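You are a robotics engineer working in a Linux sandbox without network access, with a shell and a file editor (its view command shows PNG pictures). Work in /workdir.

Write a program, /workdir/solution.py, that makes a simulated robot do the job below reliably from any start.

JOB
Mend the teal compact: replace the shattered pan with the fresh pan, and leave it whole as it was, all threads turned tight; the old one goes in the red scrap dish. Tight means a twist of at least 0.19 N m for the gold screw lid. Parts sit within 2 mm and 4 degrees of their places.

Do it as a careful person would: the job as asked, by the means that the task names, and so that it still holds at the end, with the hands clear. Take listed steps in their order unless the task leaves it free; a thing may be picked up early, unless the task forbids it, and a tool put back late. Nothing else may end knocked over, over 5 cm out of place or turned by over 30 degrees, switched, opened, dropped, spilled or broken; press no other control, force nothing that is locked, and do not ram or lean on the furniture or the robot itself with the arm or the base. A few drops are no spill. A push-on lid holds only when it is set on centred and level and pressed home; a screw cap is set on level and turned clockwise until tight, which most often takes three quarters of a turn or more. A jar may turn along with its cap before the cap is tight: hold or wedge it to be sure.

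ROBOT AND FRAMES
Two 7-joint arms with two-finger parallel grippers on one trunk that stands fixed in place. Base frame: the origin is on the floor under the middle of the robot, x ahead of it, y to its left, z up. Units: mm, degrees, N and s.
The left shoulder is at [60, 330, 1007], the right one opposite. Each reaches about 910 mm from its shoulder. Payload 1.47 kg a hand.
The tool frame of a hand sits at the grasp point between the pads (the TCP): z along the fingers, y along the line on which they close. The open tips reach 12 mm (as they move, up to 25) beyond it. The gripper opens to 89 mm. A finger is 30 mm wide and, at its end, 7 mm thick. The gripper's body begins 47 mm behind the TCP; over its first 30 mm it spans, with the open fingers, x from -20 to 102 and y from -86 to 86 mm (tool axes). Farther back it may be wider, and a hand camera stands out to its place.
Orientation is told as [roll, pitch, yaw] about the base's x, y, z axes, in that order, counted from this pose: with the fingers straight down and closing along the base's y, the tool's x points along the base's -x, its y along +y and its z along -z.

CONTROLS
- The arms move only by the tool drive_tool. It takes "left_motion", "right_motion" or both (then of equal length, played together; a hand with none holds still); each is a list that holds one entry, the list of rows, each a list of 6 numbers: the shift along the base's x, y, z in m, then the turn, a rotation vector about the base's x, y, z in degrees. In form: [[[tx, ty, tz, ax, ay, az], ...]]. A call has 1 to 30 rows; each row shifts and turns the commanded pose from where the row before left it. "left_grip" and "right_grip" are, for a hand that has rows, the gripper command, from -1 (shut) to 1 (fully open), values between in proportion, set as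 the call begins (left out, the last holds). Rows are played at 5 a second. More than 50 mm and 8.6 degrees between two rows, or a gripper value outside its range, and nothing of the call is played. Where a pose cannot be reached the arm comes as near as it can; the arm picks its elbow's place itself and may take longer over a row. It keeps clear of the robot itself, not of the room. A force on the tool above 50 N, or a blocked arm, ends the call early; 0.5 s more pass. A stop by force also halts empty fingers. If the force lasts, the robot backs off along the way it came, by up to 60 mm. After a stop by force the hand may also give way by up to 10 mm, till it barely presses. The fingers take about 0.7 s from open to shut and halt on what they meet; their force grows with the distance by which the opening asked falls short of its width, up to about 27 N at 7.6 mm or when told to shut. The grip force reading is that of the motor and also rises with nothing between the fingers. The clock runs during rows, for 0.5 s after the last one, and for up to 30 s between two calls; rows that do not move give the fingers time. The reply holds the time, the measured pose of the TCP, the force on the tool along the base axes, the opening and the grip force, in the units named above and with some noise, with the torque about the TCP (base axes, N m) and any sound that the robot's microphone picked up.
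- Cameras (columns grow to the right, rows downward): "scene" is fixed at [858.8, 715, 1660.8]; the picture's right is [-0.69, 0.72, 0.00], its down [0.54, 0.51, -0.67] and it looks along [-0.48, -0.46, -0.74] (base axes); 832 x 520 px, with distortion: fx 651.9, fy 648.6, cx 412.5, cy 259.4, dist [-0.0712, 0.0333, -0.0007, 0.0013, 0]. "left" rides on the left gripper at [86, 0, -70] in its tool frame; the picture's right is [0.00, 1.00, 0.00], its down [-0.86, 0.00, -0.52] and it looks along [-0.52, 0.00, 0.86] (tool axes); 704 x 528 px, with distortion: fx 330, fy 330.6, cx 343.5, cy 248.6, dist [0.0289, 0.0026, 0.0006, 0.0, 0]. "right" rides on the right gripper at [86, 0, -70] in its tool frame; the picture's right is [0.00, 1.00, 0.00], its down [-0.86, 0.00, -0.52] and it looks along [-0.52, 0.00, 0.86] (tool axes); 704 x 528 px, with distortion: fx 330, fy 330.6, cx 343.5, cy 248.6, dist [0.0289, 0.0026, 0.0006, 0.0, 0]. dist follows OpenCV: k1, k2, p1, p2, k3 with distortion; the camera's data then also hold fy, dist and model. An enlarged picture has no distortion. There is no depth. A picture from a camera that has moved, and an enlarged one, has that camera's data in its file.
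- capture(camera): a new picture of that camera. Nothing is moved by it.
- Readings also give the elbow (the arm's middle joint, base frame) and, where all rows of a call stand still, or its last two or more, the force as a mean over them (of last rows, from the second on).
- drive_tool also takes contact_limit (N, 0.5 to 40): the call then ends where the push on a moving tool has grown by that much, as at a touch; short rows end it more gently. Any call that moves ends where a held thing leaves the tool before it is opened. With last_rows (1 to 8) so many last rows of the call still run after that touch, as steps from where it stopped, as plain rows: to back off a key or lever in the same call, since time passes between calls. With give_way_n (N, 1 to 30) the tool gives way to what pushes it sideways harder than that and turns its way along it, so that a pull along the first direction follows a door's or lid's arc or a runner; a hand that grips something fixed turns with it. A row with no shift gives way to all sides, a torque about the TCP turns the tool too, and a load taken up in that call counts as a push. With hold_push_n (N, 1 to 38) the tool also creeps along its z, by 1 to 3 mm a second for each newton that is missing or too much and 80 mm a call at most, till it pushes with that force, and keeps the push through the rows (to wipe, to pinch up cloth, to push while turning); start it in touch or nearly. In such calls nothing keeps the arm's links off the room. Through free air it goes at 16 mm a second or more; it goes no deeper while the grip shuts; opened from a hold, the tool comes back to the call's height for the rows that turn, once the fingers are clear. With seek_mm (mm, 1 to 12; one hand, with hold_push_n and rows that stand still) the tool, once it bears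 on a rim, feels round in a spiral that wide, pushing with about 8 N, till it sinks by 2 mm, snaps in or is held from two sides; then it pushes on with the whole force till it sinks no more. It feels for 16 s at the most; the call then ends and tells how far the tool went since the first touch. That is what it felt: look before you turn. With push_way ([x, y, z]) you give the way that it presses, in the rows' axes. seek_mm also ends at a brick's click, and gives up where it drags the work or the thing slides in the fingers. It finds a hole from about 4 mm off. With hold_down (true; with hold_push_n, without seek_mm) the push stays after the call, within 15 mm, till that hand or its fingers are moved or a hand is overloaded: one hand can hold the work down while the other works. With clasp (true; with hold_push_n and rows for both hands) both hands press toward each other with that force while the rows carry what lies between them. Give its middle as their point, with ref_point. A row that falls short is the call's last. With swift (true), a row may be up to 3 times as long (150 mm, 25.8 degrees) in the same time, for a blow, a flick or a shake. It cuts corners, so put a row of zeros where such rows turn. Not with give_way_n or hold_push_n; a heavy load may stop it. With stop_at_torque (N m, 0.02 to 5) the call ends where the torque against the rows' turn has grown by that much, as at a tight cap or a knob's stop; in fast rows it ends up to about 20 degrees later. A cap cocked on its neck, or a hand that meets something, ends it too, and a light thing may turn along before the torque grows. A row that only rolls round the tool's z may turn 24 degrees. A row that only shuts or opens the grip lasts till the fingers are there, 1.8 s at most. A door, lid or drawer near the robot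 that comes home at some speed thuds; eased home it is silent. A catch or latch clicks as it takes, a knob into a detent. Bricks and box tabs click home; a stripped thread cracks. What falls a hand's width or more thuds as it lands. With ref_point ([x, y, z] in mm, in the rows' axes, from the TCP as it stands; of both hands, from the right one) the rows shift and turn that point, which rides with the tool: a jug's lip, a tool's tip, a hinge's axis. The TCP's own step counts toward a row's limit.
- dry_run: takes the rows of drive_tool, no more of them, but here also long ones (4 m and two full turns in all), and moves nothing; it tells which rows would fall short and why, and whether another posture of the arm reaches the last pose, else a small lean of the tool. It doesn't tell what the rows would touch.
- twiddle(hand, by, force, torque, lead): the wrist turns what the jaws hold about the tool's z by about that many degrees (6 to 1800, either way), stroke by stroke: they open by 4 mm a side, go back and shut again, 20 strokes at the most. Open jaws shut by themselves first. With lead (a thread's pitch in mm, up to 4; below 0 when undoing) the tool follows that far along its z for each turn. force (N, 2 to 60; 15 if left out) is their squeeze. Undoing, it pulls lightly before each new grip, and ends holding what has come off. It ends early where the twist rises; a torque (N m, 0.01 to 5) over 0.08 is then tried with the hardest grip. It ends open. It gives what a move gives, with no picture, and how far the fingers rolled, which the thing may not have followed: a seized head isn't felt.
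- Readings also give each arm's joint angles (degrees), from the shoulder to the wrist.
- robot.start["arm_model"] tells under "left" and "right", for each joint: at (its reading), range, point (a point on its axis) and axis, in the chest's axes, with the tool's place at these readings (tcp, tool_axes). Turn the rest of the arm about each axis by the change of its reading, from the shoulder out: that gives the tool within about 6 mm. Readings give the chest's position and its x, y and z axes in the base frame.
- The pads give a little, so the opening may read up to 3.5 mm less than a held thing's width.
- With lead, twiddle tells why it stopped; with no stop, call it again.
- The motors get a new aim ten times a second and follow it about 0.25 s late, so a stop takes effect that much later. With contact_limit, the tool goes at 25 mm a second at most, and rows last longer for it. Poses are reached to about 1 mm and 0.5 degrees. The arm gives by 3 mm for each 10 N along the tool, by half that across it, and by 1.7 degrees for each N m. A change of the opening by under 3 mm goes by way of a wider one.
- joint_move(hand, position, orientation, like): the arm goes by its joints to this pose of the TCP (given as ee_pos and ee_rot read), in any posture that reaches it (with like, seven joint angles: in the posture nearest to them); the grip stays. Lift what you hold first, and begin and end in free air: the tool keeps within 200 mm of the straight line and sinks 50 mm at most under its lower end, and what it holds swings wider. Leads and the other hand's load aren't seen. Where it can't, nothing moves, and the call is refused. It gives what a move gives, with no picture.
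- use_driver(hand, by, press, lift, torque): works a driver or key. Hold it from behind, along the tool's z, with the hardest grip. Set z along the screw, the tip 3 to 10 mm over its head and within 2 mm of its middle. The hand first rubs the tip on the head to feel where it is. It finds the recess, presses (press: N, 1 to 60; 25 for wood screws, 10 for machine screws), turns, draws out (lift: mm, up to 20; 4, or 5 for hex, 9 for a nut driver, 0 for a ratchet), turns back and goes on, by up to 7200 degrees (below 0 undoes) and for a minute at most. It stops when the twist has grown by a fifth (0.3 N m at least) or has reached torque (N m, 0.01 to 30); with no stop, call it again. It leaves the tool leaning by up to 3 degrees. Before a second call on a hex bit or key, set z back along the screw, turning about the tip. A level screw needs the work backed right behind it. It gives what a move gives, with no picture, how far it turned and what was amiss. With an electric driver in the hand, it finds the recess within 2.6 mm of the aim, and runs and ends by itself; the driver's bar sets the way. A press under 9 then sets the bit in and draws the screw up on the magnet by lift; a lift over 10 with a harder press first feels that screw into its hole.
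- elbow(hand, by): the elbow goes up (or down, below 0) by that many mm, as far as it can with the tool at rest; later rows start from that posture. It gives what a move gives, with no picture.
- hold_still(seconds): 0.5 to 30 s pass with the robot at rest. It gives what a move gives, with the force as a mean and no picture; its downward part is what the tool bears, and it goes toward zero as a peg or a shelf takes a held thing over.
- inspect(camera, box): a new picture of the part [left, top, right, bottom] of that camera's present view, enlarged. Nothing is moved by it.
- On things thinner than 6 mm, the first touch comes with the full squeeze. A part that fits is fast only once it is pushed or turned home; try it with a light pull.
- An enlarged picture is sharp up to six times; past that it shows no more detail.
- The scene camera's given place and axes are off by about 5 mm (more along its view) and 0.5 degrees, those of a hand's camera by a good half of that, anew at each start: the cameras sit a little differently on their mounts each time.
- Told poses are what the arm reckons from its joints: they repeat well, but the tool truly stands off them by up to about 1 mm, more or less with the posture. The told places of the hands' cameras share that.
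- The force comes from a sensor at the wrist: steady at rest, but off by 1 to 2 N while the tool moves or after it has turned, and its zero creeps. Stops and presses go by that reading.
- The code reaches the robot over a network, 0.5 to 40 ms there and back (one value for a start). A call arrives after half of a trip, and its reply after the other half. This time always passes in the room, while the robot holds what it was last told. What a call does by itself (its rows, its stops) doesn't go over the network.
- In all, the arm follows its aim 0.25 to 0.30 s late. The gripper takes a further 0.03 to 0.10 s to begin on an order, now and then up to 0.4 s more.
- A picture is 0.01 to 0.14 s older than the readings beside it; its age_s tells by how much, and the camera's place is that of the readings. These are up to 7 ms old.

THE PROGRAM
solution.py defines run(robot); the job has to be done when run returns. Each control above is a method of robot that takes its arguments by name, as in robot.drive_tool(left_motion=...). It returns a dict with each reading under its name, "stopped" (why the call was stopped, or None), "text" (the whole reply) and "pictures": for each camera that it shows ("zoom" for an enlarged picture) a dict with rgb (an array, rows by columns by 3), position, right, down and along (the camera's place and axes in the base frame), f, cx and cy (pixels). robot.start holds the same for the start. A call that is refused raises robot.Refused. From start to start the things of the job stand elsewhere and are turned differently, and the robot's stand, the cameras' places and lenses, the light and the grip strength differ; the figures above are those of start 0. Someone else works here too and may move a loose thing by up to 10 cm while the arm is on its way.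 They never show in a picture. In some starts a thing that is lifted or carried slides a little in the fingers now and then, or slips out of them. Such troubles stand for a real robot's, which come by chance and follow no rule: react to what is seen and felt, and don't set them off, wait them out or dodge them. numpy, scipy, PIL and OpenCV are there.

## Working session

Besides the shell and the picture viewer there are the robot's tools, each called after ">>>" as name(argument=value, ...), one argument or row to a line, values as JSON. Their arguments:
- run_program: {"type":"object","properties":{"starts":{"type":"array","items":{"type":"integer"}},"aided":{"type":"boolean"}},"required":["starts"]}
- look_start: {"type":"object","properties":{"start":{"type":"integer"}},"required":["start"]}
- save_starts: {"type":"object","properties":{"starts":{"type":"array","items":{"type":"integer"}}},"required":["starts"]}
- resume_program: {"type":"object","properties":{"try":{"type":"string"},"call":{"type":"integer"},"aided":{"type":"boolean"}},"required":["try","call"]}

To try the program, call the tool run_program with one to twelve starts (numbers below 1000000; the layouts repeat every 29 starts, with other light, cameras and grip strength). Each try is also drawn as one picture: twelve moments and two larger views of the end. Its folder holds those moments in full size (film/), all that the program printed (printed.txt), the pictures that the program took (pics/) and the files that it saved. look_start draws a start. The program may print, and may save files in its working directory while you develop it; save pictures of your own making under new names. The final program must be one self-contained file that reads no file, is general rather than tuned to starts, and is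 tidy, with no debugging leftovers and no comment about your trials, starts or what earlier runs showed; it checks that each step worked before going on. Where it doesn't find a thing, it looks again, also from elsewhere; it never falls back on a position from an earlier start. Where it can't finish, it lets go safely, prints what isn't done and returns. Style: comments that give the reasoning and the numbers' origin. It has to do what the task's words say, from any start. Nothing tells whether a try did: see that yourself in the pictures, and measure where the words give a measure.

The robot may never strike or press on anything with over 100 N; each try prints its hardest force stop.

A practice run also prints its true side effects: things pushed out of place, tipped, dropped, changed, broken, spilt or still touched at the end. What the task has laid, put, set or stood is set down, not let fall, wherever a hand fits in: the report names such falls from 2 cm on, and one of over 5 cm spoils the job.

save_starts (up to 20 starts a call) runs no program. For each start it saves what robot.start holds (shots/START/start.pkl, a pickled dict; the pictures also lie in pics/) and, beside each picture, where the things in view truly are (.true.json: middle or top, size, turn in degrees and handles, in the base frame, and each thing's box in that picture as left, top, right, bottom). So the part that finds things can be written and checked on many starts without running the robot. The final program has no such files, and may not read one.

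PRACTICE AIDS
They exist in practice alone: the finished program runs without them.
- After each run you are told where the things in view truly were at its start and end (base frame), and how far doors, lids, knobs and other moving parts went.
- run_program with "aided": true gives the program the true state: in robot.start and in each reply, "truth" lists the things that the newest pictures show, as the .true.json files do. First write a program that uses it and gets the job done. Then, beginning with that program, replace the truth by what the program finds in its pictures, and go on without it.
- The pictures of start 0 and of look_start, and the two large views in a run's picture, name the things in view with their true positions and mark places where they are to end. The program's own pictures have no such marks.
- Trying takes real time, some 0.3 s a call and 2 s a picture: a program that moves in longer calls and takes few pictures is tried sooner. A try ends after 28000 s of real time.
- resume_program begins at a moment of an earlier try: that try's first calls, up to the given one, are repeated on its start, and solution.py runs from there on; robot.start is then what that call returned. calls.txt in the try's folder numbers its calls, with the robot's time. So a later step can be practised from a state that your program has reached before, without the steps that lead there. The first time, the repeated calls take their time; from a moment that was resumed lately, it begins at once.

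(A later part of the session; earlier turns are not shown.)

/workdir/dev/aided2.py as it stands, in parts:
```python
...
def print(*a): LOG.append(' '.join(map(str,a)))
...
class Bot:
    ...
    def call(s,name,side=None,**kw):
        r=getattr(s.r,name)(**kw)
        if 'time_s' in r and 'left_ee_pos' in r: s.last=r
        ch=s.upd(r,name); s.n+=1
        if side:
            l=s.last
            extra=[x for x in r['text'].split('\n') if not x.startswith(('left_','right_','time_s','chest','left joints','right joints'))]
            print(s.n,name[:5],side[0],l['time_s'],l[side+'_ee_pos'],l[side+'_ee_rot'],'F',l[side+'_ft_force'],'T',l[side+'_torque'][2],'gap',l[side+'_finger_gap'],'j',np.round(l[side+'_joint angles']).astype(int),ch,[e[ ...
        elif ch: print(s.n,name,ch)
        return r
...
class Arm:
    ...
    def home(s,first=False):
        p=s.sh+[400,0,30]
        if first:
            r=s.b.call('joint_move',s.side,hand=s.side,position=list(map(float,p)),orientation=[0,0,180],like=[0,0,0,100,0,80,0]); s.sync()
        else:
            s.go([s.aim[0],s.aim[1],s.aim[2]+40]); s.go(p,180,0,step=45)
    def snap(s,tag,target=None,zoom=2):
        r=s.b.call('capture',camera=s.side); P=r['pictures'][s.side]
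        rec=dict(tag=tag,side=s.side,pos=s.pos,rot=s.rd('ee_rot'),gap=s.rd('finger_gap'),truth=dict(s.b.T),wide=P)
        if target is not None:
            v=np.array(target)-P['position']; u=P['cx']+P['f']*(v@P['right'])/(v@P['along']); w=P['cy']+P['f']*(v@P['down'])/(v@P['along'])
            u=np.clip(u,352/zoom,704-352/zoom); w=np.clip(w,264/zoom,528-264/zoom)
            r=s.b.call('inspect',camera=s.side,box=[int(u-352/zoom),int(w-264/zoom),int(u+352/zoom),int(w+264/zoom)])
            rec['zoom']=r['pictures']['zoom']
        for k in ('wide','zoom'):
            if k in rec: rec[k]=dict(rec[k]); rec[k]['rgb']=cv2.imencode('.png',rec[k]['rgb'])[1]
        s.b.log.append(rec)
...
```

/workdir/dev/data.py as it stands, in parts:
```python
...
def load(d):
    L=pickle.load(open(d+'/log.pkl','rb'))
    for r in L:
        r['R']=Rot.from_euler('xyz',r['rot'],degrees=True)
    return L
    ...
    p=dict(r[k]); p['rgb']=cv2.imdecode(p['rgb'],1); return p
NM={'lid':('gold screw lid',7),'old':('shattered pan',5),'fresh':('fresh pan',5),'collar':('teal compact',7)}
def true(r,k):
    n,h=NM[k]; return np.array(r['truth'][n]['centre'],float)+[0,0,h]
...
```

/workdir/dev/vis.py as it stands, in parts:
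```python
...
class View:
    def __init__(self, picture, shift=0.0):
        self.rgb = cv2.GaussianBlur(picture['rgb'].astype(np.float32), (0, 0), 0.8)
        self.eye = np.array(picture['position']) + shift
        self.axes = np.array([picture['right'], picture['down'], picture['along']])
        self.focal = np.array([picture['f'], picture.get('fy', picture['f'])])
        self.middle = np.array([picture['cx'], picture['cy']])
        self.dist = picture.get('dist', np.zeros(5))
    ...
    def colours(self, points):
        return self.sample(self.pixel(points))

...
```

```bash
cd /workdir && cat > dev/final.py <<'E'
"""Mend the teal compact.

The gold lid is unscrewed and laid on the work board, the shattered pan is set into the red dish,
the fresh pan into the compact, and the lid is screwed down again.

Lid, pans and the compact's collar are round and of known size, so one enlarged picture from a
hand camera gives a part's place and tilt. Every part is looked at just before it is gripped, in
the fingers just before it is set down, and once more afterwards. A step that did not work is
begun again from what is then seen. Units: mm, degrees, N and N m, in the base frame.
"""
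import math
from collections import namedtuple

import cv2
import numpy as np
from scipy.signal import fftconvolve
from scipy.spatial.transform import Rotation

UP = np.array([0.0, 0.0, 1.0])

# The parts' sizes. level: height of the top over the board when the part is in the compact.
# bite: how far below the top the fingertips hold it; in the compact they then stay clear of what
# is underneath. outline: the circles that show as edges, each as radius, depth below the top and
# the half angle of the arc, on the camera's side, that the part does not hide itself.
Part = namedtuple('Part', 'name width height level bite outline')
PAN_OUTLINE = ((22, 0, 180), (21.3, 0, 180), (22, 10, 60))
LID = Part('gold lid', 57, 14, 25, 10.5, ((22, 0, 180), (27.5, 0, 180), (28.5, 1, 120), (28.5, 14, 60)))
OLD = Part('shattered pan', 44, 10, 21, 5.5, PAN_OUTLINE)
FRESH = Part('fresh pan', 44, 10, 21, 5.5, PAN_OUTLINE)
COLLAR = Part('empty compact', 52, 3, 14, 0, ((23.2, 0, 180), (26, 0, 180)))
COMPACT_RADIUS = 43                  # to the rounded corners of its 64 mm square
DISH_SIDE, DISH_FLOOR, DISH_RIM = 105, 4, 16
PITCH = 2.5                          # of the lid's thread, which is one turn long
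TIGHT = 0.27                         # the 0.19 asked for plus a margin; twice this would shift the board

HOVER = 42       # TCP over a part's top when it is looked at: the fingers then hide none of it ...
CARRY = 26       # underside of a carried part over the board: 5 mm over a pan in the compact
SPARE = 14       # opening beyond a part's width; more would only bring the fingers near other things
TRIES = 6

Pose = namedtuple('Pose', 'top axis')


class Mishap(Exception):
    """A move did not end as planned; the step can be begun again."""


class Stuck(Exception):
    """The job cannot go on."""


def unit(vectors):
    return vectors / np.linalg.norm(vectors, axis=-1, keepdims=True)


def apart(a, b):
    """Distance as seen from above."""
    return np.linalg.norm(np.asarray(a)[..., :2] - np.asarray(b)[..., :2], axis=-1)


def at_height(point, z):
    return np.array([point[0], point[1], z], float)


def tilt(pose):
    return math.degrees(math.acos(min(pose.axis[2], 1.0)))


def tip_reach(gap):
    """How far the fingertips stand beyond the TCP: they swing forward as they close."""
    return np.interp(gap, [0, 36, 45, 58, 67, 76, 89], [24.3, 24.3, 23.6, 21.2, 19.4, 17.0, 12.2])


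# ---------------------------------------------------------------------------------------- seeing

class View:
    """A picture with its camera; shift corrects the camera's told place."""

    def __init__(self, picture, shift=0.0):
        self.rgb = cv2.GaussianBlur(picture['rgb'].astype(np.float32), (0, 0), 0.8)
        self.eye = np.array(picture['position']) + shift
        self.axes = np.array([picture['right'], picture['down'], picture['along']])
        self.focal = np.array([picture['f'], picture.get('fy', picture['f'])])
        self.middle = np.array([picture['cx'], picture['cy']])
        self.dist = picture.get('dist', np.zeros(5))

    def pixel(self, points):
        seen = (points - self.eye) @ self.axes.T
        x, y = np.clip(np.moveaxis(seen[..., :2] / np.maximum(seen[..., 2:], 1), -1, 0), -2, 2)
        k1, k2, p1, p2, k3 = self.dist
        r2 = x * x + y * y
        radial = 1 + r2 * (k1 + r2 * (k2 + r2 * k3))
        u = x * radial + 2 * p1 * x * y + p2 * (r2 + 2 * x * x)
        v = y * radial + 2 * p2 * x * y + p1 * (r2 + 2 * y * y)
        return np.stack([u, v], -1) * self.focal + self.middle

    def scale(self, point):
        """Pixels per mm at a point."""
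        return self.focal[0] / max((point - self.eye) @ self.axes[2], 1)

    def sample(self, pixels):
        """Colours at a grid of pixels; not a number outside the picture."""
        return cv2.remap(self.rgb, pixels.astype(np.float32), None, cv2.INTER_LINEAR,
                         borderValue=(np.nan,) * 3)

    def flat(self, centre, half, cell):
        """A level square about centre: its grid of points, and their colours."""
        steps = np.arange(-half, half + 1, cell)
        x, y = np.meshgrid(steps, steps, indexing='ij')
        grid = centre + np.dstack([x, y, 0 * x])
        return grid, self.sample(self.pixel(grid))

    def circle(self, pose, radius, depth=0, span=180):
        """Points every 3 degrees on a circle about a part's axis, and the tangents there."""
        near = unit(np.cross(pose.axis, np.cross(self.eye - pose.top, pose.axis)))
        angles = np.radians(np.arange(1.5 - span, span, 3))[:, None]
        outward = np.cos(angles) * near + np.sin(angles) * np.cross(pose.axis, near)
        return pose.top - depth * pose.axis + radius * outward, np.cross(pose.axis, outward)

    def band(self, pose, radii, depth=0, span=180):
        """Colours on such circles, a row for each radius."""
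        return self.sample(self.pixel(np.stack([self.circle(pose, r, depth, span)[0] for r in radii])))


def hsv(rgb):
    hue, saturation, value = np.moveaxis(cv2.cvtColor(rgb, cv2.COLOR_RGB2HSV), -1, 0)
    return (hue + 30) % 360 - 30, saturation, value


# The colour classes are wide, so that a colour cast does not matter; shape tells the rest.
def red(rgb):
    hue, saturation, value = hsv(rgb)
    return (hue > -15) & (hue < 11) & (saturation > 0.38) & (value > 45)


def warm(rgb):
    """Powder or gold; where gold mirrors a lamp it is white."""
    hue, saturation, value = hsv(rgb)
    return (hue > 15) & (hue < 70) & (saturation > 0.2) | (value > 225)


def teal(rgb):
    hue, saturation, _ = hsv(rgb)
    return (hue > 145) & (hue < 202) & (saturation > 0.14)


def round_places(view, part, around, spread, slack):
    """Likely places of a part's top, best first, within spread of around and slack of its height.

    The picture is laid flat at several heights and matched with the part's top circles. Edge
    directions are doubled and edge strengths levelled, so that contrast and its sign drop out.
    """
    rim = 31
    x, y = np.mgrid[-rim:rim + 1, -rim:rim + 1]
    ring = sum(np.exp(-0.5 * (np.hypot(x, y) - r) ** 2) for r, depth, _ in part.outline if depth == 0)
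    template = ring / ring.sum() * np.exp(-2j * np.arctan2(y, x))
    peaks = []
    for rise in np.linspace(-slack, slack, 7):
        grid, rgb = view.flat(around + rise * UP, spread + rim, 1)
        along_x, along_y = np.gradient(np.sqrt(rgb), axis=(0, 1))
        edges = np.nan_to_num(((along_x + 1j * along_y) ** 2).sum(2))
        score = fftconvolve(edges / (np.abs(edges) + 0.1), template, 'valid').real.astype(np.float32)
        best = (score == cv2.dilate(score, np.ones((15, 15)))) & (score > 0.2)
        peaks += zip(score[best], grid[rim:-rim, rim:-rim][best])
    places = []
    # Of two like matches the one nearer to the expected place comes first.
    for _, place in sorted(peaks, key=lambda peak: apart(peak[1], around) / 500 - peak[0]):
        if all(np.linalg.norm(view.pixel(place) - view.pixel(p)) > 20 * view.scale(p) for p in places):
            places.append(place)
    return places[:4]


def fit_outline(view, part, pose, windows):
    """Draws the part's outline onto the picture's edges, sought within ever narrower windows (mm).

    Returns the share of the outline that lies on an edge, and the pose.
    """
    for window in windows:
        points, tangents = map(np.vstack, zip(*(view.circle(pose, *edge) for edge in part.outline)))
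        pixels, scale = view.pixel(points), view.scale(pose.top)
        normals = unit(view.pixel(points + tangents) - pixels + 1e-9)[:, ::-1] * [1, -1]
        sigma = np.clip(window * scale, 0.8, 40)
        steps = np.arange(-int(2.5 * sigma) - 3, int(2.5 * sigma) + 4)
        strips = np.sqrt(view.sample(pixels[:, None] + steps[:, None] * normals[:, None]))
        slope = np.nan_to_num(np.linalg.norm(np.diff(strips, axis=1), axis=2))
        before, here, after = slope[:, :-2], slope[:, 1:-1], slope[:, 2:]
        is_edge = (here > before) & (here >= after)
        # A parabola through three slopes places an edge between pixels; slopes under 0.25 are grain.
        offsets = steps[1:-2] + 0.5 + 0.5 * (after - before) / np.where(is_edge, 2 * here - before - after, 1)
        weights = is_edge * here ** 2 / (here ** 2 + 0.25 ** 2) * np.exp(-0.5 * (offsets / sigma) ** 2)
        chosen = np.arange(len(points)), weights.argmax(1)
        offset, weight = offsets[chosen], weights[chosen]
        # One damped least squares step in three shifts and two tilts (as mm at a 25 mm radius).
        moves = [*np.eye(3), *(np.cross(axis, points - pose.top) / 25 for axis in np.eye(3)[:2])]
        effect = np.stack([((view.pixel(points + m) - pixels) * normals).sum(1) for m in moves], 1)
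        step = np.linalg.solve(effect.T * weight @ effect + 0.05 * scale ** 2 * np.eye(5),
                               effect.T @ (weight * offset))
        pose = Pose(pose.top + step[:3], Rotation.from_rotvec([*step[3:] / 25, 0]).apply(pose.axis))
    return weight.mean(), pose


def looks_like(view, part, pose):
    inside, ring = view.band(pose, range(6, 19)), view.band(pose, [24, 25])
    if part is LID:
        return warm(ring).mean() > 0.8
    if part is COLLAR:
        return warm(ring).mean() > 0.7 and teal(inside).mean() > 0.4
    # Going round, a fresh pan's ridges keep their brightness (2 % from step to step); cracks do not (15 %).
    light = inside.sum(2)
    cracked = np.abs(light - np.roll(light, 2, axis=1)).mean() > 0.065 * light.mean()
    return warm(inside).mean() > 0.7 and cracked == (part is OLD)


def measure(view, part, guess):
    """The pose of a part near guess in an enlarged picture, or None if that is something else."""
    askew = [unit(UP + 0.3 * np.array([math.cos(a), math.sin(a), 0])) for a in np.arange(6) * math.pi / 3]
    for axis in [UP] + askew:
        _, rough = fit_outline(view, part, Pose(guess, axis), (3, 2.5, 2, 1.5, 1, 0.7))
        # A pan's rim is two edges 3 % apart, so a fit can settle on the wrong one at a wrong distance.
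        starts = [Pose(rough.top + k * (rough.top - view.eye), rough.axis) for k in (-0.03, 0, 0.03)]
        share, pose = max((fit_outline(view, part, start, (0.7, 0.5, 0.35, 0.25, 0.2, 0.2)) for start in starts),
                          key=lambda fit: fit[0])
        if share > 0.55 and tilt(pose) < 40 and looks_like(view, part, pose):
            return pose
    return None


def dish_from_afar(views):
    """Where two of the views agree on a red patch as large as the dish, at any table's height."""
    best, place = 0.5, None
    for z in range(500, 1000, 6):
        layers = [view.flat(np.array([650, 0, z]), 600, 8) for view in views]
        agreed = sum(red(rgb) for _, rgb in layers) >= 2
        cover = cv2.blur(agreed.astype(np.float32), (DISH_SIDE // 8,) * 2)
        if cover.max() > best:
            best, place = cover.max(), layers[0][0].reshape(-1, 3)[cover.argmax()]
    return place


def dish_from_above(view, around):
    """The dish's middle, if all four sides are in view. At half its height, its walls shift it least."""
    grid, rgb = view.flat(around, 250, 2)
    patches, _ = cv2.findContours(red(rgb).astype(np.uint8), cv2.RETR_EXTERNAL, cv2.CHAIN_APPROX_NONE)
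    for patch in sorted(patches, key=cv2.contourArea, reverse=True):
        (column, row), sides, _ = cv2.minAreaRect(patch)
        if all(abs(2 * side - DISH_SIDE) < 14 for side in sides):
            return grid[round(row), round(column)]
    return None


def like_board(rgb, board_colour):
    """Same tint as the board, and neither dark like a finger nor white like the compact's frame."""
    light = rgb.sum(2) / board_colour.sum()
    tint = rgb / (rgb.sum(2, keepdims=True) + 1) - board_colour / board_colour.sum()
    return (np.abs(tint).max(2) < 0.025) & (light > 0.55) & (light < 1.35)


def free_spots(view, compact):
    """Places on the board with a lid's radius and 6 mm more of bare board all round."""
    grid, rgb = view.flat(compact, 200, 2)
    beside = np.abs(apart(grid, compact) - 70) < 10
    bare = like_board(rgb, np.nanmedian(rgb[beside], axis=0))
    bare = np.pad(cv2.medianBlur(bare.astype(np.uint8), 3), 1)
    room = 2 * cv2.distanceTransform(bare, cv2.DIST_L2, 5)[1:-1, 1:-1]
    return grid[room > LID.width / 2 + 6]


# ---------------------------------------------------------------------------------------- moving

class Arm:
    """One arm. Its aim is a place, a yaw and a lean, which tips the fingers away from the robot.

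    Roll is the yaw counted from the arm's heading. The wrist's range covers rolls from 50 to 310;
    at 180 the hand camera is on the far side.
    """

    def __init__(self, robot, side):
        self.robot, self.side = robot, side
        self.shoulder = np.add(robot.start['chest position'], robot.start['arm_model'][side]['point'][0])
        self.home = self.shoulder + [400, 0, 30]       # high, and out of the other arm's way
        self.reading = robot.start
        self.yaw, self.lean = 180.0, 0.0
        self.mount = np.zeros(3)                       # correction of the camera's place, tool axes
        self.calibrated = False
        self.held = None                               # the part in the fingers ...
        self.hold = None                               # ... and its top, from the TCP in tool axes
        self.adopt_pose()

    def read(self, name):
        return np.array(self.reading[f'{self.side}_{name}'], float)

    @property
    def place(self):
        return self.read('ee_pos')

    @property
    def gap(self):
        return float(self.read('finger_gap'))

    @staticmethod
    def tool(yaw, lean):
        """The tool's axes; the robot counts its angles from fingers down with x pointing back."""
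        return Rotation.from_euler('xyz', [0, 180 + lean, yaw], degrees=True)

    @property
    def axes(self):
        return self.tool(self.yaw, self.lean)

    def adopt_pose(self):
        """After a stop the next rows count from where the tool is."""
        self.aim = self.place
        self.aim_turn = Rotation.from_euler('xyz', self.read('ee_rot'), degrees=True)
        self.yaw = self.yaw_at(self.aim, (self.read('ee_rot')[2] - self.yaw_at(self.aim, 0)) % 360)

    def yaw_at(self, place, roll):
        return math.degrees(math.atan2(place[1] - self.shoulder[1], place[0] - self.shoulder[0])) + roll

    def lean_for(self, place):
        """The least lean at which the TCP gets to a place (or to each of many).

        By the arm model the wrist lies 247 mm behind the TCP and 76 mm to its side, and goes up to
        about 650 mm from the shoulder; 641 keeps the elbow a little bent.
        """
        lean = np.radians(np.arange(46))
        out = apart(place, self.shoulder)[..., None] - 247 * np.sin(lean) - 76 * np.cos(lean)
        up = np.asarray(place)[..., 2:] - self.shoulder[2] + 247 * np.cos(lean) - 76 * np.sin(lean)
        reached = np.hypot(out, up) < 641
        return np.where(reached.any(-1), reached.argmax(-1), 90)

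    def within_reach(self, place, lean):
        """The place, drawn toward the shoulder as far as that lean needs."""
        while self.lean_for(place) > lean and apart(place, self.shoulder) > 400:
            place = place + 2 * unit(at_height(self.shoulder - place, 0))
        return place

    def follow(self, path, gap=None, **limits):
        """Plays a path of (place, yaw, lean), a row each. Tells whether one of the limits ended it."""
        grip = {} if gap is None else {f'{self.side}_grip': float(np.clip(gap / 44.5 - 1, -1, 1))}
        stopped = None
        while path and not stopped:
            rows = []
            for place, self.yaw, self.lean in path[:30]:
                turn = Rotation.from_euler('xyz', [0, self.lean, self.yaw], degrees=True)
                rows.append([*(place - self.aim) / 1000, *(turn * self.aim_turn.inv()).as_rotvec(degrees=True)])
                self.aim, self.aim_turn = place, turn
            path = path[30:]
            motion = {f'{self.side}_motion': [np.array(rows).tolist()]}
            self.reading = self.robot.drive_tool(**motion, **grip, **limits)
            stopped = self.reading['stopped']
        fell_short = np.linalg.norm(self.place - self.aim) > 5
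        if stopped or fell_short:
            self.adopt_pose()
        if self.held and self.gap < self.held.width - 8:
            lost, self.held = self.held, None
            raise Mishap(f'the {lost.name} left the fingers')
        if stopped and not limits or fell_short and not stopped:
            raise Mishap(f'the {self.side} arm did not get there ({stopped or "it fell short"})')
        return bool(stopped)

    def move(self, place, yaw=None, lean=None, gap=None, step=30, **limits):
        """A straight move, of step mm and 8 degrees a row at most."""
        start = np.array([*self.aim, self.yaw, self.lean])
        end = np.array([*place, self.yaw if yaw is None else yaw, self.lean if lean is None else lean])
        count = max(np.linalg.norm((end - start)[:3]) / step, np.linalg.norm((end - start)[3:]) / 8, 1)
        path = np.linspace(start, end, math.ceil(count) + 1)[1:]
        return self.follow([(p[:3], p[3], p[4]) for p in path], gap, **limits)

    def rise(self, by, **options):
        return self.move(self.aim + by * UP, **options)

    def feel_down(self, z, step=1, limit=2):
        """Goes down to z or to a touch; at 1 mm a row the arm's lag adds only about 4 N."""
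        return self.move(at_height(self.aim, z), step=step, contact_limit=limit)

    def turn(self, by, rate, about=None, thread=0.0, **limits):
        """Turns about an upright axis, rate degrees a row, rising along a thread of that pitch."""
        centre = self.aim if about is None else at_height(about, self.aim[2])
        path = [(centre + Rotation.from_euler('z', a, degrees=True).apply(self.aim - centre) + thread * a / 360 * UP,
                 self.yaw + a, self.lean) for a in np.linspace(0, by, math.ceil(abs(by) / rate) + 1)[1:]]
        return self.follow(path, **limits)

    def set_gap(self, gap):
        """Such a row lasts till the fingers are there."""
        self.reading = self.robot.drive_tool(**{f'{self.side}_motion': [[[0.0] * 6]],
                                                f'{self.side}_grip': float(np.clip(gap / 44.5 - 1, -1, 1))})
        if self.reading['stopped']:
            self.adopt_pose()

    def grip(self, part):
        self.set_gap(0)
        # The pads give by up to 3.5 mm.
        if not -4 < self.gap - part.width < 2.5:
            raise Mishap(f'the fingers did not close on the {part.name} (opening {self.gap:.0f} mm)')
        self.held = part

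    def release(self):
        self.held = None
        self.set_gap(self.gap + SPARE)

    def unfold(self):
        """From any posture to home, elbow up and wrist in mid range. Tells whether that was possible."""
        try:
            self.reading = self.robot.joint_move(hand=self.side, position=self.home.tolist(),
                                                 orientation=[0, 0, 180], like=[0, 0, 0, 100, 0, 80, 0])
        except self.robot.Refused:
            return False
        self.lean = 0.0
        self.adopt_pose()
        return not self.reading['stopped']

    def withdraw(self):
        if np.linalg.norm(self.aim - self.home) > 5:
            self.move(self.within_reach(self.aim + 50 * UP, self.lean))
            self.move(self.home, 180, 0, step=45)

    def picture(self):
        return View(self.robot.capture(camera=self.side)['pictures'][self.side], self.axes.apply(self.mount))

    def zoom(self, view, point):
        """An enlarged picture of the 120 mm about a point of the present view."""
        size = np.array(view.rgb.shape[1::-1])
        half = size / 2 * np.clip(120 * view.scale(point) / size[0], 1 / 6, 1)
        middle = np.clip(view.pixel(point), half, size - half)
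        reply = self.robot.inspect(camera=self.side, box=[int(v) for v in (*(middle - half), *(middle + half))])
        return View(reply['pictures']['zoom'], self.axes.apply(self.mount))

    def look(self, part, around, spread=30, slack=12):
        """The part's pose, if it is in view within spread of around and within slack of that height."""
        view = self.picture()
        for guess in round_places(view, part, around, spread, slack):
            pose = measure(self.zoom(view, guess), part, guess)
            if pose and abs(pose.top[2] - around[2]) < slack + 8:
                return pose
        return None


# ---------------------------------------------------------------------------------------- the job

class Job:
    def __init__(self, robot):
        self.robot = robot
        self.arms = [Arm(robot, 'left'), Arm(robot, 'right')]
        self.arm = None            # the arm at work; the other waits at home
        self.board = None          # height of the board's top
        self.compact = None        # middle of the compact, at that height
        self.on_compact = LID      # what is uppermost in the compact
        self.dish = None           # middle of the dish
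        self.spots = None          # free places on the board
        self.seen = {}             # where each part was last seen or set down
        self.attempt = 0
        self.steps = [
            ('take off the gold lid', LID, self.lay_lid_aside, self.lid_is_aside),
            ('put the shattered pan in the red dish', OLD, self.scrap_old_pan, self.is_in_dish),
            ('set the fresh pan into the compact', FRESH, self.seat_fresh_pan, self.pan_is_seated),
            ('screw the gold lid on tight', LID, self.close_compact, self.lid_is_home),
        ]
        self.to_do = [step[0] for step in self.steps]
        self.twist = 0.0           # with which the lid was last tightened

    # ---- finding things

    def in_compact(self, part):
        return self.compact + part.level * UP

    def least_lean(self, arm, places):
        return max(int(arm.lean_for(place + HOVER * UP)) for place in places)

    def best_arm(self, places, keep=0.5):
        """The arm that reaches the places most upright; the one at work may lean keep degrees more."""
        return min(self.arms, key=lambda arm: (self.least_lean(arm, places) - keep * (arm is self.arm),
                                               apart(arm.shoulder, places[0])))

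    def use(self, arm):
        if self.arm not in (None, arm):
            self.arm.withdraw()
        self.arm = arm

    def overlook(self, point):
        """Brings a camera 300 mm over a point; with a lean of 12 the fingers are out of its way."""
        self.use(self.best_arm([point], keep=15))
        self.arm.move(self.arm.within_reach(point + [-70, 0, 215], 12), 180, 12, gap=89, step=45)

    def search(self, name, around, find):
        """Looks from above, then from other places, till find returns something."""
        for shift in ([0, 0, 0], [0, 110, 0], [0, -110, 0], [-100, 0, 0], [70, 0, 0], [0, 0, 80]):
            self.overlook(around + shift)
            found = find()
            if found is not None:
                return found
        raise Stuck(f'the {name} is not to be seen')

    def search_part(self, part, around, slack=15):
        self.seen[part] = self.search(part.name, around, lambda: self.arm.look(part, around, 220, slack))

    def search_dish(self):
        around = at_height(self.dish, self.board + DISH_RIM / 2)
        self.dish = self.search('red dish', around, lambda: dish_from_above(self.arm.picture(), around))

    def search_spots(self):
        def find():
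            spots = free_spots(self.arm.picture(), self.compact)
            return spots if len(spots) else None
        self.spots = self.search('free part of the board', self.compact, find)

    def hover(self, top, yaw, lean, gap):
        """Brings the empty hand over a part; it comes from the side only when it is high enough."""
        arm = self.arm
        place = top - HOVER * Arm.tool(yaw, lean).apply(UP)
        place = arm.within_reach(at_height(place, max(place[2], self.board + COLLAR.level + HOVER)), lean)
        if arm.aim[2] < place[2] - 10:
            arm.rise(place[2] - arm.aim[2])
        arm.move(place, yaw, lean, gap, step=40)

    def locate(self, part, plan):
        """Gets the hand over a part and returns its pose. plan(pose) gives the arm, yaw and lean.

        A part that is not where it was is followed, and if need be searched for from above.
        """
        for _ in range(TRIES):
            expected = self.seen[part]
            arm, yaw, lean = plan(expected)
            self.use(arm)
            if not arm.calibrated:
                self.calibrate(self.on_compact, self.in_compact(self.on_compact))
            self.hover(expected.top, yaw, lean, part.width + SPARE)
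            pose = arm.look(part, expected.top, 110)
            if pose is None:
                self.search_part(part, at_height(expected.top, self.board + 15))
                continue
            self.seen[part] = pose
            if np.linalg.norm(pose.top - expected.top) < 8 and abs(tilt(pose) - tilt(expected)) < 4:
                return pose
        raise Stuck(f'the {part.name} cannot be seen from close by')

    def plan_look(self, pose):
        """For a look alone, the hand stays as it is if it can."""
        arm = self.best_arm([pose.top], keep=10)
        lean = min(self.least_lean(arm, [pose.top]), 30)
        if arm is self.arm and lean <= arm.lean and 45 < arm.yaw - arm.yaw_at(pose.top, 0) < 315:
            return arm, arm.yaw, arm.lean
        return arm, arm.yaw_at(pose.top, 180), lean

    def calibrate(self, part, top):
        """Finds the camera's true place on the hand, from the part that is uppermost in the compact.

        An error of the mount turns with the hand while the part stays put, so three rolls give both.
        An error along the tool does not show in this way; it follows from the part's known height.
        """
        arm = self.arm
        for _ in range(TRIES):
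            errors, tops = [], []
            for roll in (270, 180, 90):
                self.hover(top, arm.yaw_at(top, roll), 0, 89)
                pose = arm.look(part, top, 40)
                if pose:
                    errors.append(np.c_[np.eye(2), arm.axes.as_matrix()[:2, :2]])
                    tops.append(pose.top)
            if len(tops) == 3:
                found, misfit, *_ = np.linalg.lstsq(np.vstack(errors), np.array(tops)[:, :2].ravel(), rcond=None)
                if misfit[0] < 1.5:
                    arm.mount -= [*found[2:], top[2] - np.mean(tops, 0)[2]]
                    arm.calibrated = True
                    self.compact = at_height(found, self.board)
                    return
            self.search_part(part, top)
            top = at_height(self.seen[part].top, top[2])
        raise Stuck(f'the {part.name} gives no steady place')

    def survey(self):
        """Finds dish, compact, fresh pan and free board, and the board's height by a touch."""
        views = [View(picture) for picture in self.robot.start['pictures'].values()]
        folded = [arm for arm in self.arms if not arm.unfold()]
        if not all([arm.unfold() for arm in folded]):
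            raise Stuck('an arm cannot get to its working posture')
        self.dish = dish_from_afar(views)
        for inward in (35, 0, 65):
            if self.dish is None:
                for arm in self.arms:
                    arm.move(arm.home, 180 - inward * np.sign(arm.shoulder[1]), 35)
                views = [View(self.robot.capture(camera=name)['pictures'][name]) for name in ('scene', 'left', 'right')]
                self.dish = dish_from_afar(views)
        if self.dish is None:
            raise Stuck('the red dish is not to be seen')
        for arm in self.arms:
            if arm.lean:
                arm.move(arm.home, 180, 0)

        # The dish shows at about half its height, and stands on the same board as the compact.
        self.search_part(LID, self.dish + (LID.level - DISH_RIM / 2) * UP, slack=24)
        top = self.seen[LID].top
        self.use(self.best_arm([top]))
        arm = self.arm
        if self.least_lean(arm, [top]):
            raise Stuck('the compact is too far off for an upright hand')
        self.board = top[2] - LID.level
        self.hover(top + 10 * UP, arm.yaw_at(top, 270), 0, 89)
        pose = arm.look(LID, top, 110, 20)
        top = pose.top if pose else top
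        self.board = top[2] - LID.level
        self.calibrate(LID, top)

        # Opened by 43 mm, the 7 mm fingertips come down on the lid's metal ring, not on its window.
        # The camera's height on the hand may be off by several mm, hence the long slow way.
        touch = self.in_compact(LID) + tip_reach(43) * UP
        arm.move(touch + 15 * UP, gap=43)
        if not arm.feel_down(touch[2] - 15):
            raise Stuck('the lid is not felt where it is seen')
        error = arm.place[2] - touch[2]
        arm.mount[2] -= error
        self.board += error
        self.compact = at_height(self.compact, self.board)
        self.seen[LID], self.seen[OLD] = Pose(self.in_compact(LID), UP), Pose(self.in_compact(OLD), UP)
        arm.rise(30)

        self.search_spots()
        self.search_dish_and_pan()

    def search_dish_and_pan(self):
        self.search_part(FRESH, self.compact + 15 * UP)

    # ---- taking up and setting down

    def obstacles(self, part):
        """All else on the board, as upright cylinders: the middle of the top, and the radius."""
        things = [(self.in_compact(COLLAR), COMPACT_RADIUS),
                  (at_height(self.dish, self.board + DISH_RIM), DISH_SIDE * 0.62)]
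        return things + [(pose.top, other.width / 2) for other, pose in self.seen.items() if other is not part]

    def grip_yaw(self, arm, part, pose):
        """A yaw that keeps the open fingers off the neighbours and grips a tilted part where it is level."""
        def cost(roll):
            closing = Arm.tool(arm.yaw_at(pose.top, roll), 0).apply([0, 1, 0])
            fingers = pose.top + np.outer([1, -1], closing) * (part.width + SPARE + 7) / 2
            crowding = sum(np.sum(np.maximum(radius + 25 - apart(fingers, top), 0) ** 2)
                           for top, radius in self.obstacles(part) if top[2] > pose.top[2] - part.bite - 0.5)
            slant = math.degrees(abs(closing @ pose.axis)) if tilt(pose) > 3 else 0
            # Each new attempt prefers another side, in case something unseen was in the way.
            return crowding + 10 * slant ** 2 + abs(roll - (180, 225, 135)[self.attempt % 3])
        return arm.yaw_at(pose.top, min(range(90, 271, 15), key=cost))

    def close_in(self, part, pose):
        """From over the part down around it, and shuts the fingers."""
        arm = self.arm
        # A leaning fingertip's lower corner is deeper than its middle, by half its 30 mm width.
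        tips = pose.top - part.bite * pose.axis + 15 * math.sin(math.radians(arm.lean)) * UP
        goal = tips - tip_reach(part.width) * arm.axes.apply(UP)
        arm.move(at_height(goal, max(goal[2] + part.bite + 6, arm.aim[2] - 12)))
        if arm.feel_down(goal[2], step=3, limit=3) and arm.place[2] > goal[2] + 1.5:
            raise Mishap(f'a finger met something beside the {part.name}')
        arm.grip(part)
        arm.hold = arm.axes.inv().apply(pose.top - arm.place)

    def lift(self):
        """No higher than needed: a part that slips out then has little way to fall."""
        arm = self.arm
        underside = arm.aim[2] + arm.axes.apply(arm.hold)[2] - arm.held.height
        arm.rise(max(self.board + CARRY - underside, 6), step=6)

    def pick_up(self, part, goal, most_lean):
        """Takes up a part. Tells whether this hand can bring it on to goal with at most that lean.

        The lean is the same at both ends, so that the part arrives level.
        """
        def plan(pose):
            places = [pose.top, goal]
            if self.least_lean(self.best_arm(places), places) > most_lean:
                places = [pose.top]
            arm = self.best_arm(places)
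            lean = self.least_lean(arm, places)
            if lean > 30:
                raise Stuck(f'the {part.name} is out of reach')
            return arm, arm.yaw_at(np.mean(places, 0), 180) if lean else self.grip_yaw(arm, part, pose), lean

        self.close_in(part, self.locate(part, plan))
        self.lift()
        return self.least_lean(self.arm, [goal]) <= self.arm.lean <= most_lean

    def stop_short_of(self, place):
        """Carries the part to where the camera sees place beside it."""
        arm = self.arm
        yaw = np.clip(arm.yaw, arm.yaw_at(place, 70), arm.yaw_at(place, 290))
        short = place - 60 * Arm.tool(yaw, 0).apply([1, 0, 0])
        self.carry(arm.within_reach(at_height(short, arm.aim[2]), arm.lean), yaw)

    def carry(self, place, yaw=None):
        arm, part = self.arm, self.arm.held
        try:
            arm.move(at_height(place, arm.aim[2]), yaw, step=20)
        finally:
            self.seen[part] = Pose(at_height(arm.place, self.board + part.height), UP)

    def set_down(self, place, yaw=None, most_tilt=40):
        """Sets the held part's underside on place, by touch, and keeps hold of it."""
        arm, part = self.arm, self.arm.held
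        self.carry(place - arm.axes.apply(arm.hold), yaw)
        pose = arm.look(part, arm.place + arm.axes.apply(arm.hold), 20)
        if pose is None and most_tilt < 40 or pose and tilt(pose) > most_tilt:
            raise Mishap(f'the {part.name} is askew in the fingers')
        pose = pose or Pose(arm.place + arm.axes.apply(arm.hold), UP)
        arm.hold = arm.axes.inv().apply(pose.top - arm.place)
        underside = pose.top - part.height * pose.axis - part.width / 2 * math.sin(math.radians(tilt(pose))) * UP
        goal = arm.place + place - underside
        arm.move(at_height(goal, arm.aim[2]))
        touched = arm.feel_down(goal[2] + 5, step=3, limit=3) or arm.feel_down(goal[2] - 5)
        if touched and arm.place[2] > goal[2] + 2:
            touched = arm.feel_down(goal[2] - 5)       # a stop on sensor noise does not come twice
        self.seen[part] = Pose(place + part.height * UP, UP)
        # On the collar instead of in it, a pan stands 3 mm too high.
        if not touched or arm.place[2] > goal[2] + 2.2:
            raise Mishap(f'the {part.name} did not come to rest at the expected height')

    def let_go(self):
        self.arm.release()
        self.arm.rise(25)

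    def lay_aside(self):
        """Lays the held part on the nearest free spot, if possible one that both arms reach upright."""
        arm, part = self.arm, self.arm.held
        for _ in range(TRIES):
            over = self.spots + (CARRY + HOVER) * UP
            # Beside the part, the opening fingers need 20 mm.
            crowding = sum(np.maximum(radius + part.width / 2 + 20 - apart(self.spots, top), 0)
                           for top, radius in self.obstacles(part))
            cost = (apart(self.spots, arm.place) + 10 * crowding + 20 * sum(a.lean_for(over) for a in self.arms)
                    + 1000 * (arm.lean_for(over) > arm.lean))
            spot = self.spots[cost.argmin()]
            self.stop_short_of(spot)
            rgb = arm.picture().band(Pose(spot, UP), range(4, 30, 2))
            if like_board(rgb, np.nanmedian(rgb, axis=(0, 1))).mean() > 0.9 and not warm(rgb).mean() > 0.5:
                self.set_down(spot)
                return self.let_go()
            self.spots = self.spots[apart(self.spots, spot) > 30]
            if not len(self.spots):
                break
        raise Stuck(f'there is no free spot for the {part.name}')

    def sight_compact(self, part):
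        """With a part in hand, measures the compact afresh: any touch can shift it or the board a little."""
        self.stop_short_of(self.compact)
        pose = self.arm.look(part, self.in_compact(part))
        if pose is None or abs(pose.top[2] - self.in_compact(part)[2]) > 3 or tilt(pose) > 4:
            self.lay_aside()
            self.search_part(part, self.in_compact(part))
            self.compact = at_height(self.seen[part].top, self.board)
            raise Mishap('the compact is not where it was')
        self.compact = at_height(pose.top, self.board)

    # ---- the thread

    def regrip(self, roll):
        """Opens, winds the wrist back to that roll and grips the lid again, centred on the thread."""
        arm = self.arm
        arm.release()
        arm.move(self.in_compact(LID) + (tip_reach(LID.width) - LID.bite + 1) * UP)
        arm.turn(arm.yaw_at(self.compact, roll) - arm.yaw, 20)
        arm.grip(LID)
        arm.hold = np.array([0, 0, tip_reach(LID.width) - LID.bite])

    def unscrew(self):
        """Takes the lid off the compact, which its frame keeps from turning."""
        def plan(pose):
            arm = self.best_arm([pose.top])
            return arm, arm.yaw_at(pose.top, 70), 0

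        pose = self.locate(LID, plan)
        arm = self.arm
        self.compact = at_height(pose.top, self.board)
        self.close_in(LID, pose)
        self.twist = 0.0
        # Two strokes are 80 degrees more than the thread is long. Pressing by 1.2 mm (4 N) keeps the
        # loose compact down in its frame.
        for stroke in range(2):
            if stroke:
                self.regrip(70)
            arm.rise(-1.2)
            if arm.turn(220, 12, thread=PITCH, stop_at_torque=0.8):
                raise Stuck('the lid is locked')
        before = arm.aim
        self.lift()
        # A compact that has come along shows its teal body where the near side of the collar should be.
        view = arm.zoom(arm.picture(), self.in_compact(COLLAR))
        if teal(view.band(Pose(self.in_compact(COLLAR), UP), [24, 24.5, 25], span=30)).mean() > 0.5:
            arm.feel_down(before[2] - 3)
            self.let_go()
            raise Mishap('the lid is still on its thread')

    def screw_down(self):
        """Turns the lid, set on the collar, clockwise till it is tight; returns the twist reached.

        The twist grows by about 0.01 N m a degree at the end, so the strokes stop early, at 0.1, and
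        the rest is done in small steps. Three turns are plenty wherever the thread starts.
        """
        arm = self.arm
        for stroke in range(5):
            if stroke:
                self.regrip(300)
            arm.rise(-1.5)                             # 5 N, or the thread would draw the compact up
            if arm.turn(-210, 7, self.compact, PITCH, stop_at_torque=0.1):
                arm.rise(-1)
                while arm.yaw > arm.yaw_at(self.compact, 55):
                    arm.turn(-2, 2, self.compact)
                    if arm.read('torque')[2] > TIGHT:
                        return arm.read('torque')[2]
        return 0.0

    # ---- the steps, each with its check

    def take_lid(self):
        """Gets the lid into a hand. Tells whether that hand stands upright and reaches the compact."""
        lid = self.seen[LID]
        if apart(lid.top, self.compact) < 3 and lid.top[2] < self.in_compact(LID)[2] + 5:
            self.unscrew()
            return True
        return self.pick_up(LID, self.in_compact(LID), 0)

    def lay_lid_aside(self):
        self.take_lid()
        self.on_compact = OLD
        self.lay_aside()

    def lid_is_aside(self, pose):
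        return apart(pose.top, self.compact) > COMPACT_RADIUS + LID.width / 2

    def scrap_old_pan(self):
        self.search_dish()
        floor = at_height(self.dish, self.board + DISH_FLOOR)
        direct = self.pick_up(OLD, floor, 8)
        if self.on_compact is OLD:
            self.on_compact = COLLAR
        if not direct:
            return self.lay_aside()
        self.stop_short_of(floor)
        if red(self.arm.picture().band(Pose(floor, UP), range(10, 40, 3))).mean() < 0.9:
            raise Mishap('the dish is not where it was')
        self.set_down(floor)
        self.let_go()

    def is_in_dish(self, pose):
        """In the dish, the pan lies low and has red all round it."""
        return (pose.top[2] < self.board + DISH_FLOOR + OLD.height + 5
                and red(self.arm.picture().band(pose, [24, 25, 26])).mean() > 0.75)

    def seat_fresh_pan(self):
        seat = self.in_compact(FRESH) - FRESH.height * UP
        direct = self.pick_up(FRESH, seat, 6)
        self.on_compact = COLLAR
        if not direct:
            return self.lay_aside()
        self.sight_compact(COLLAR)
        self.set_down(at_height(self.compact, seat[2]), most_tilt=4)
        self.let_go()

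    def pan_is_seated(self, pose):
        seated = np.abs(pose.top - self.in_compact(FRESH)).max() < 1.8 and tilt(pose) < 2.5
        if seated:
            self.on_compact = FRESH
        return seated

    def close_compact(self):
        if not self.take_lid():
            return self.lay_aside()
        self.sight_compact(FRESH)
        # Not yet threaded, the lid stands one pitch higher than when tight.
        self.set_down(self.in_compact(LID) + (PITCH - LID.height) * UP, self.arm.yaw_at(self.compact, 300), 3)
        self.twist = self.screw_down()
        self.let_go()

    def lid_is_home(self, pose):
        """A cocked lid goes tight too, but stays high or askew."""
        return (self.twist > TIGHT and abs(pose.top[2] - self.in_compact(LID)[2]) < PITCH * 0.6
                and apart(pose.top, self.compact) < 4 and tilt(pose) < 2.5)

    def recover(self):
        """After a mishap: a part still in hand goes to a free spot, and the hand comes up empty."""
        arm = self.arm
        if arm.held:
            try:
                self.lift()
                return self.lay_aside()
            except Mishap:
                self.put_down_here()
        elif arm.aim[2] < self.board + LID.level + HOVER - 15:
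            self.let_go()

    def put_down_here(self):
        if self.arm.held:
            try:
                self.arm.feel_down(self.board, step=2)
            except Mishap:
                pass
        self.let_go()

    def carry_out(self, task, part, act, worked):
        for self.attempt in range(TRIES):
            try:
                act()
            except Mishap as mishap:
                print(f'While trying to {task}: {mishap}.')
                self.recover()
            if worked(self.locate(part, self.plan_look)):
                return self.to_do.remove(task)
        raise Stuck(f'{TRIES} attempts to {task} failed')

    def do(self):
        self.survey()
        for step in self.steps:
            self.carry_out(*step)
        # The dish has been out of sight for a while, and someone else works here too.
        self.overlook(self.dish)
        pose = self.arm.look(OLD, self.seen[OLD].top, 110)
        if not (pose and self.is_in_dish(pose) or self.is_in_dish(self.locate(OLD, self.plan_look))):
            self.to_do.append(self.steps[1][0])
            self.carry_out(*self.steps[1])

    def stand_back(self):
        """Leaves nothing in the fingers and takes the hand away."""
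        if self.arm:
            if self.board is not None and self.arm.aim[2] < self.board + LID.level + HOVER - 2:
                self.put_down_here()
            self.arm.withdraw()


def run(robot):
    job = Job(robot)
    try:
        job.do()
    except (Stuck, Mishap, robot.Refused) as trouble:
        print(f'Stopped: {trouble}. Not done: {"; ".join(job.to_do)}.')
    try:
        job.stand_back()
    except (Mishap, robot.Refused) as trouble:
        print(f'Not done: taking the hand clear ({trouble}).')
E
cat > dev/t6.py <<'E'
import sys,time; sys.path.insert(0,'/workdir/dev')
import pickle,json,numpy as np
from final import *
np.set_printoptions(suppress=True,precision=1)
for n in range(35):
    S=pickle.load(open(f'/workdir/shots/{n}/start.pkl','rb'))
    T={}
    for c in('scene','left','right'):
        T.update({t['name']:t for t in json.load(open(f'/workdir/shots/{n}/pics/000_{c}.true.json'))['things']})
    t=time.time(); p=dish_from_afar([View(x) for x in S['pictures'].values()])
    print(n,None if p is None else p-T['red scrap dish']['centre'],round(time.time()-t,1),end=' | ')
E
python3 dev/t6.py
```

```text
0 [  8.   1. -12.] 1.5 | 1 [ 0. -1. -6.] 1.4 | 2 [-6. -1.  0.] 1.4 | 3 [ 2.  3. -6.] 1.4 | 4 [ 2.  5. -6.] 1.5 | 5 [  0. -11.  -6.] 1.5 | 6 [  8. -15. -18.] 1.4 | 7 [  0.  -1. -12.] 1.4 | 8 [ 10.  -9. -18.] 1.4 | 9 [ 2. -5.  0.] 1.4 | 10 [  2. -11. -18.] 1.4 | 11 [  0.  -3. -12.] 1.5 | 12 [  8.  -7. -12.] 1.4 | 13 [16. -1.  0.] 1.4 | 14 [ 2. -1.  0.] 1.4 | 15 [ 34.  11. -60.] 1.5 | 16 [-6. -3.  0.] 1.6 | 17 [ 0. -3. 12.] 1.5 | 18 [ 10.  -1. -12.] 1.2 | 19 [2. 3. 0.] 1.2 | 20 [  2.  -3. -18.] 1.3 | Traceback (most recent call last):
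  File "/workdir/dev/t6.py", line 11, in <module>
    print(n,None if p is None else p-T['red scrap dish']['centre'],round(time.time()-t,1),end=' | ')
                                     ~^^^^^^^^^^^^^^^^^^
KeyError: 'red scrap dish'
```

```bash
cd /workdir && python3 - <<'E'
s=open('dev/final.py').read()
a=s.index("def dish_from_afar"); b=s.index("def dish_from_above")
s=s[:a]+'''def dish_from_afar(views):
    """Where two of the views agree on a red patch of the dish's size, at any table's height."""
    cell = 7
    side = DISH_SIDE // cell
    best, place = 0.3, None
    for z in range(500, 1000, 5):
        matches = []
        for view in views:
            grid, rgb = view.flat(np.array([650, 0, z]), 600, cell)
            inside, all_round = (cv2.boxFilter(red(rgb).astype(np.float32), -1, (n, n), normalize=False)
                                 for n in (side, side + 8))
            matches.append(np.maximum(inside - (all_round - inside), 0) / side ** 2)
        second, first = np.sort(matches, axis=0)[-2:]
        agreed = np.sqrt(first * second)
        if agreed.max() > best:
            best, place = agreed.max(), grid.reshape(-1, 3)[agreed.argmax()]
    return place


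'''+s[b:]
open('dev/final.py','w').write(s)
s=open('dev/t6.py').read()
s=s.replace("p-T['red scrap dish']['centre']","p-(np.array(T['teal compact']['centre'])+[-12,-125,1] if 'teal compact' in T else T['red scrap dish']['centre'])")
open('dev/t6.py','w').write(s)
E
python3 dev/t6.py
```

```text
0 [  7.   6. -11.] 3.5 | 1 [ 0.  2. -1.] 3.3 | 2 [ 1. -5. -6.] 3.1 | 3 [ 1.  0. -1.] 3.1 | 4 [-6.  1. 19.] 3.3 | 5 [0. 1. 9.] 3.2 | 6 [ 7. -1.  4.] 3.6 | 7 [ 0.  2. -1.] 2.8 | 8 [-6.  9.  9.] 3.3 | 9 [-6.  0.  9.] 3.0 | 10 [ 1. -6. -1.] 3.1 | 11 [ 0. -6. -6.] 3.5 | 12 [ 7. -1. -1.] 3.4 | 13 [14. -5. -1.] 3.6 | 14 [-13.   9.   9.] 3.5 | 15 [ 8.  0. -6.] 3.5 | 16 [-6.  8. -1.] 3.8 | 17 [ 0. -6. 14.] 3.6 | 18 [ 1.  2. -6.] 3.3 | 19 [-6.  0. -1.] 3.6 | 20 [ 1.  1. -6.] 3.4 | 21 [ 7.  1. -6.] 3.4 | 22 [ 1.  2. -6.] 3.5 | 23 [1. 0. 9.] 3.5 | 24 [1. 1. 4.] 3.2 | 25 [0. 1. 9.] 3.5 | 26 [ 1.  0. -6.] 3.4 | 27 [-6.  1.  4.] 3.5 | 28 [ 0.  1. -1.] 3.6 | 29 [ 7. -1. -6.] 3.7 | 30 [-7.  2.  9.] 3.7 | 31 [-6.  2.  9.] 3.5 | 32 [1. 0. 4.] 3.8 | 33 [ 1.  1. -1.] 3.8 | 34 [-14.   1.  14.] 3.7 | 
```

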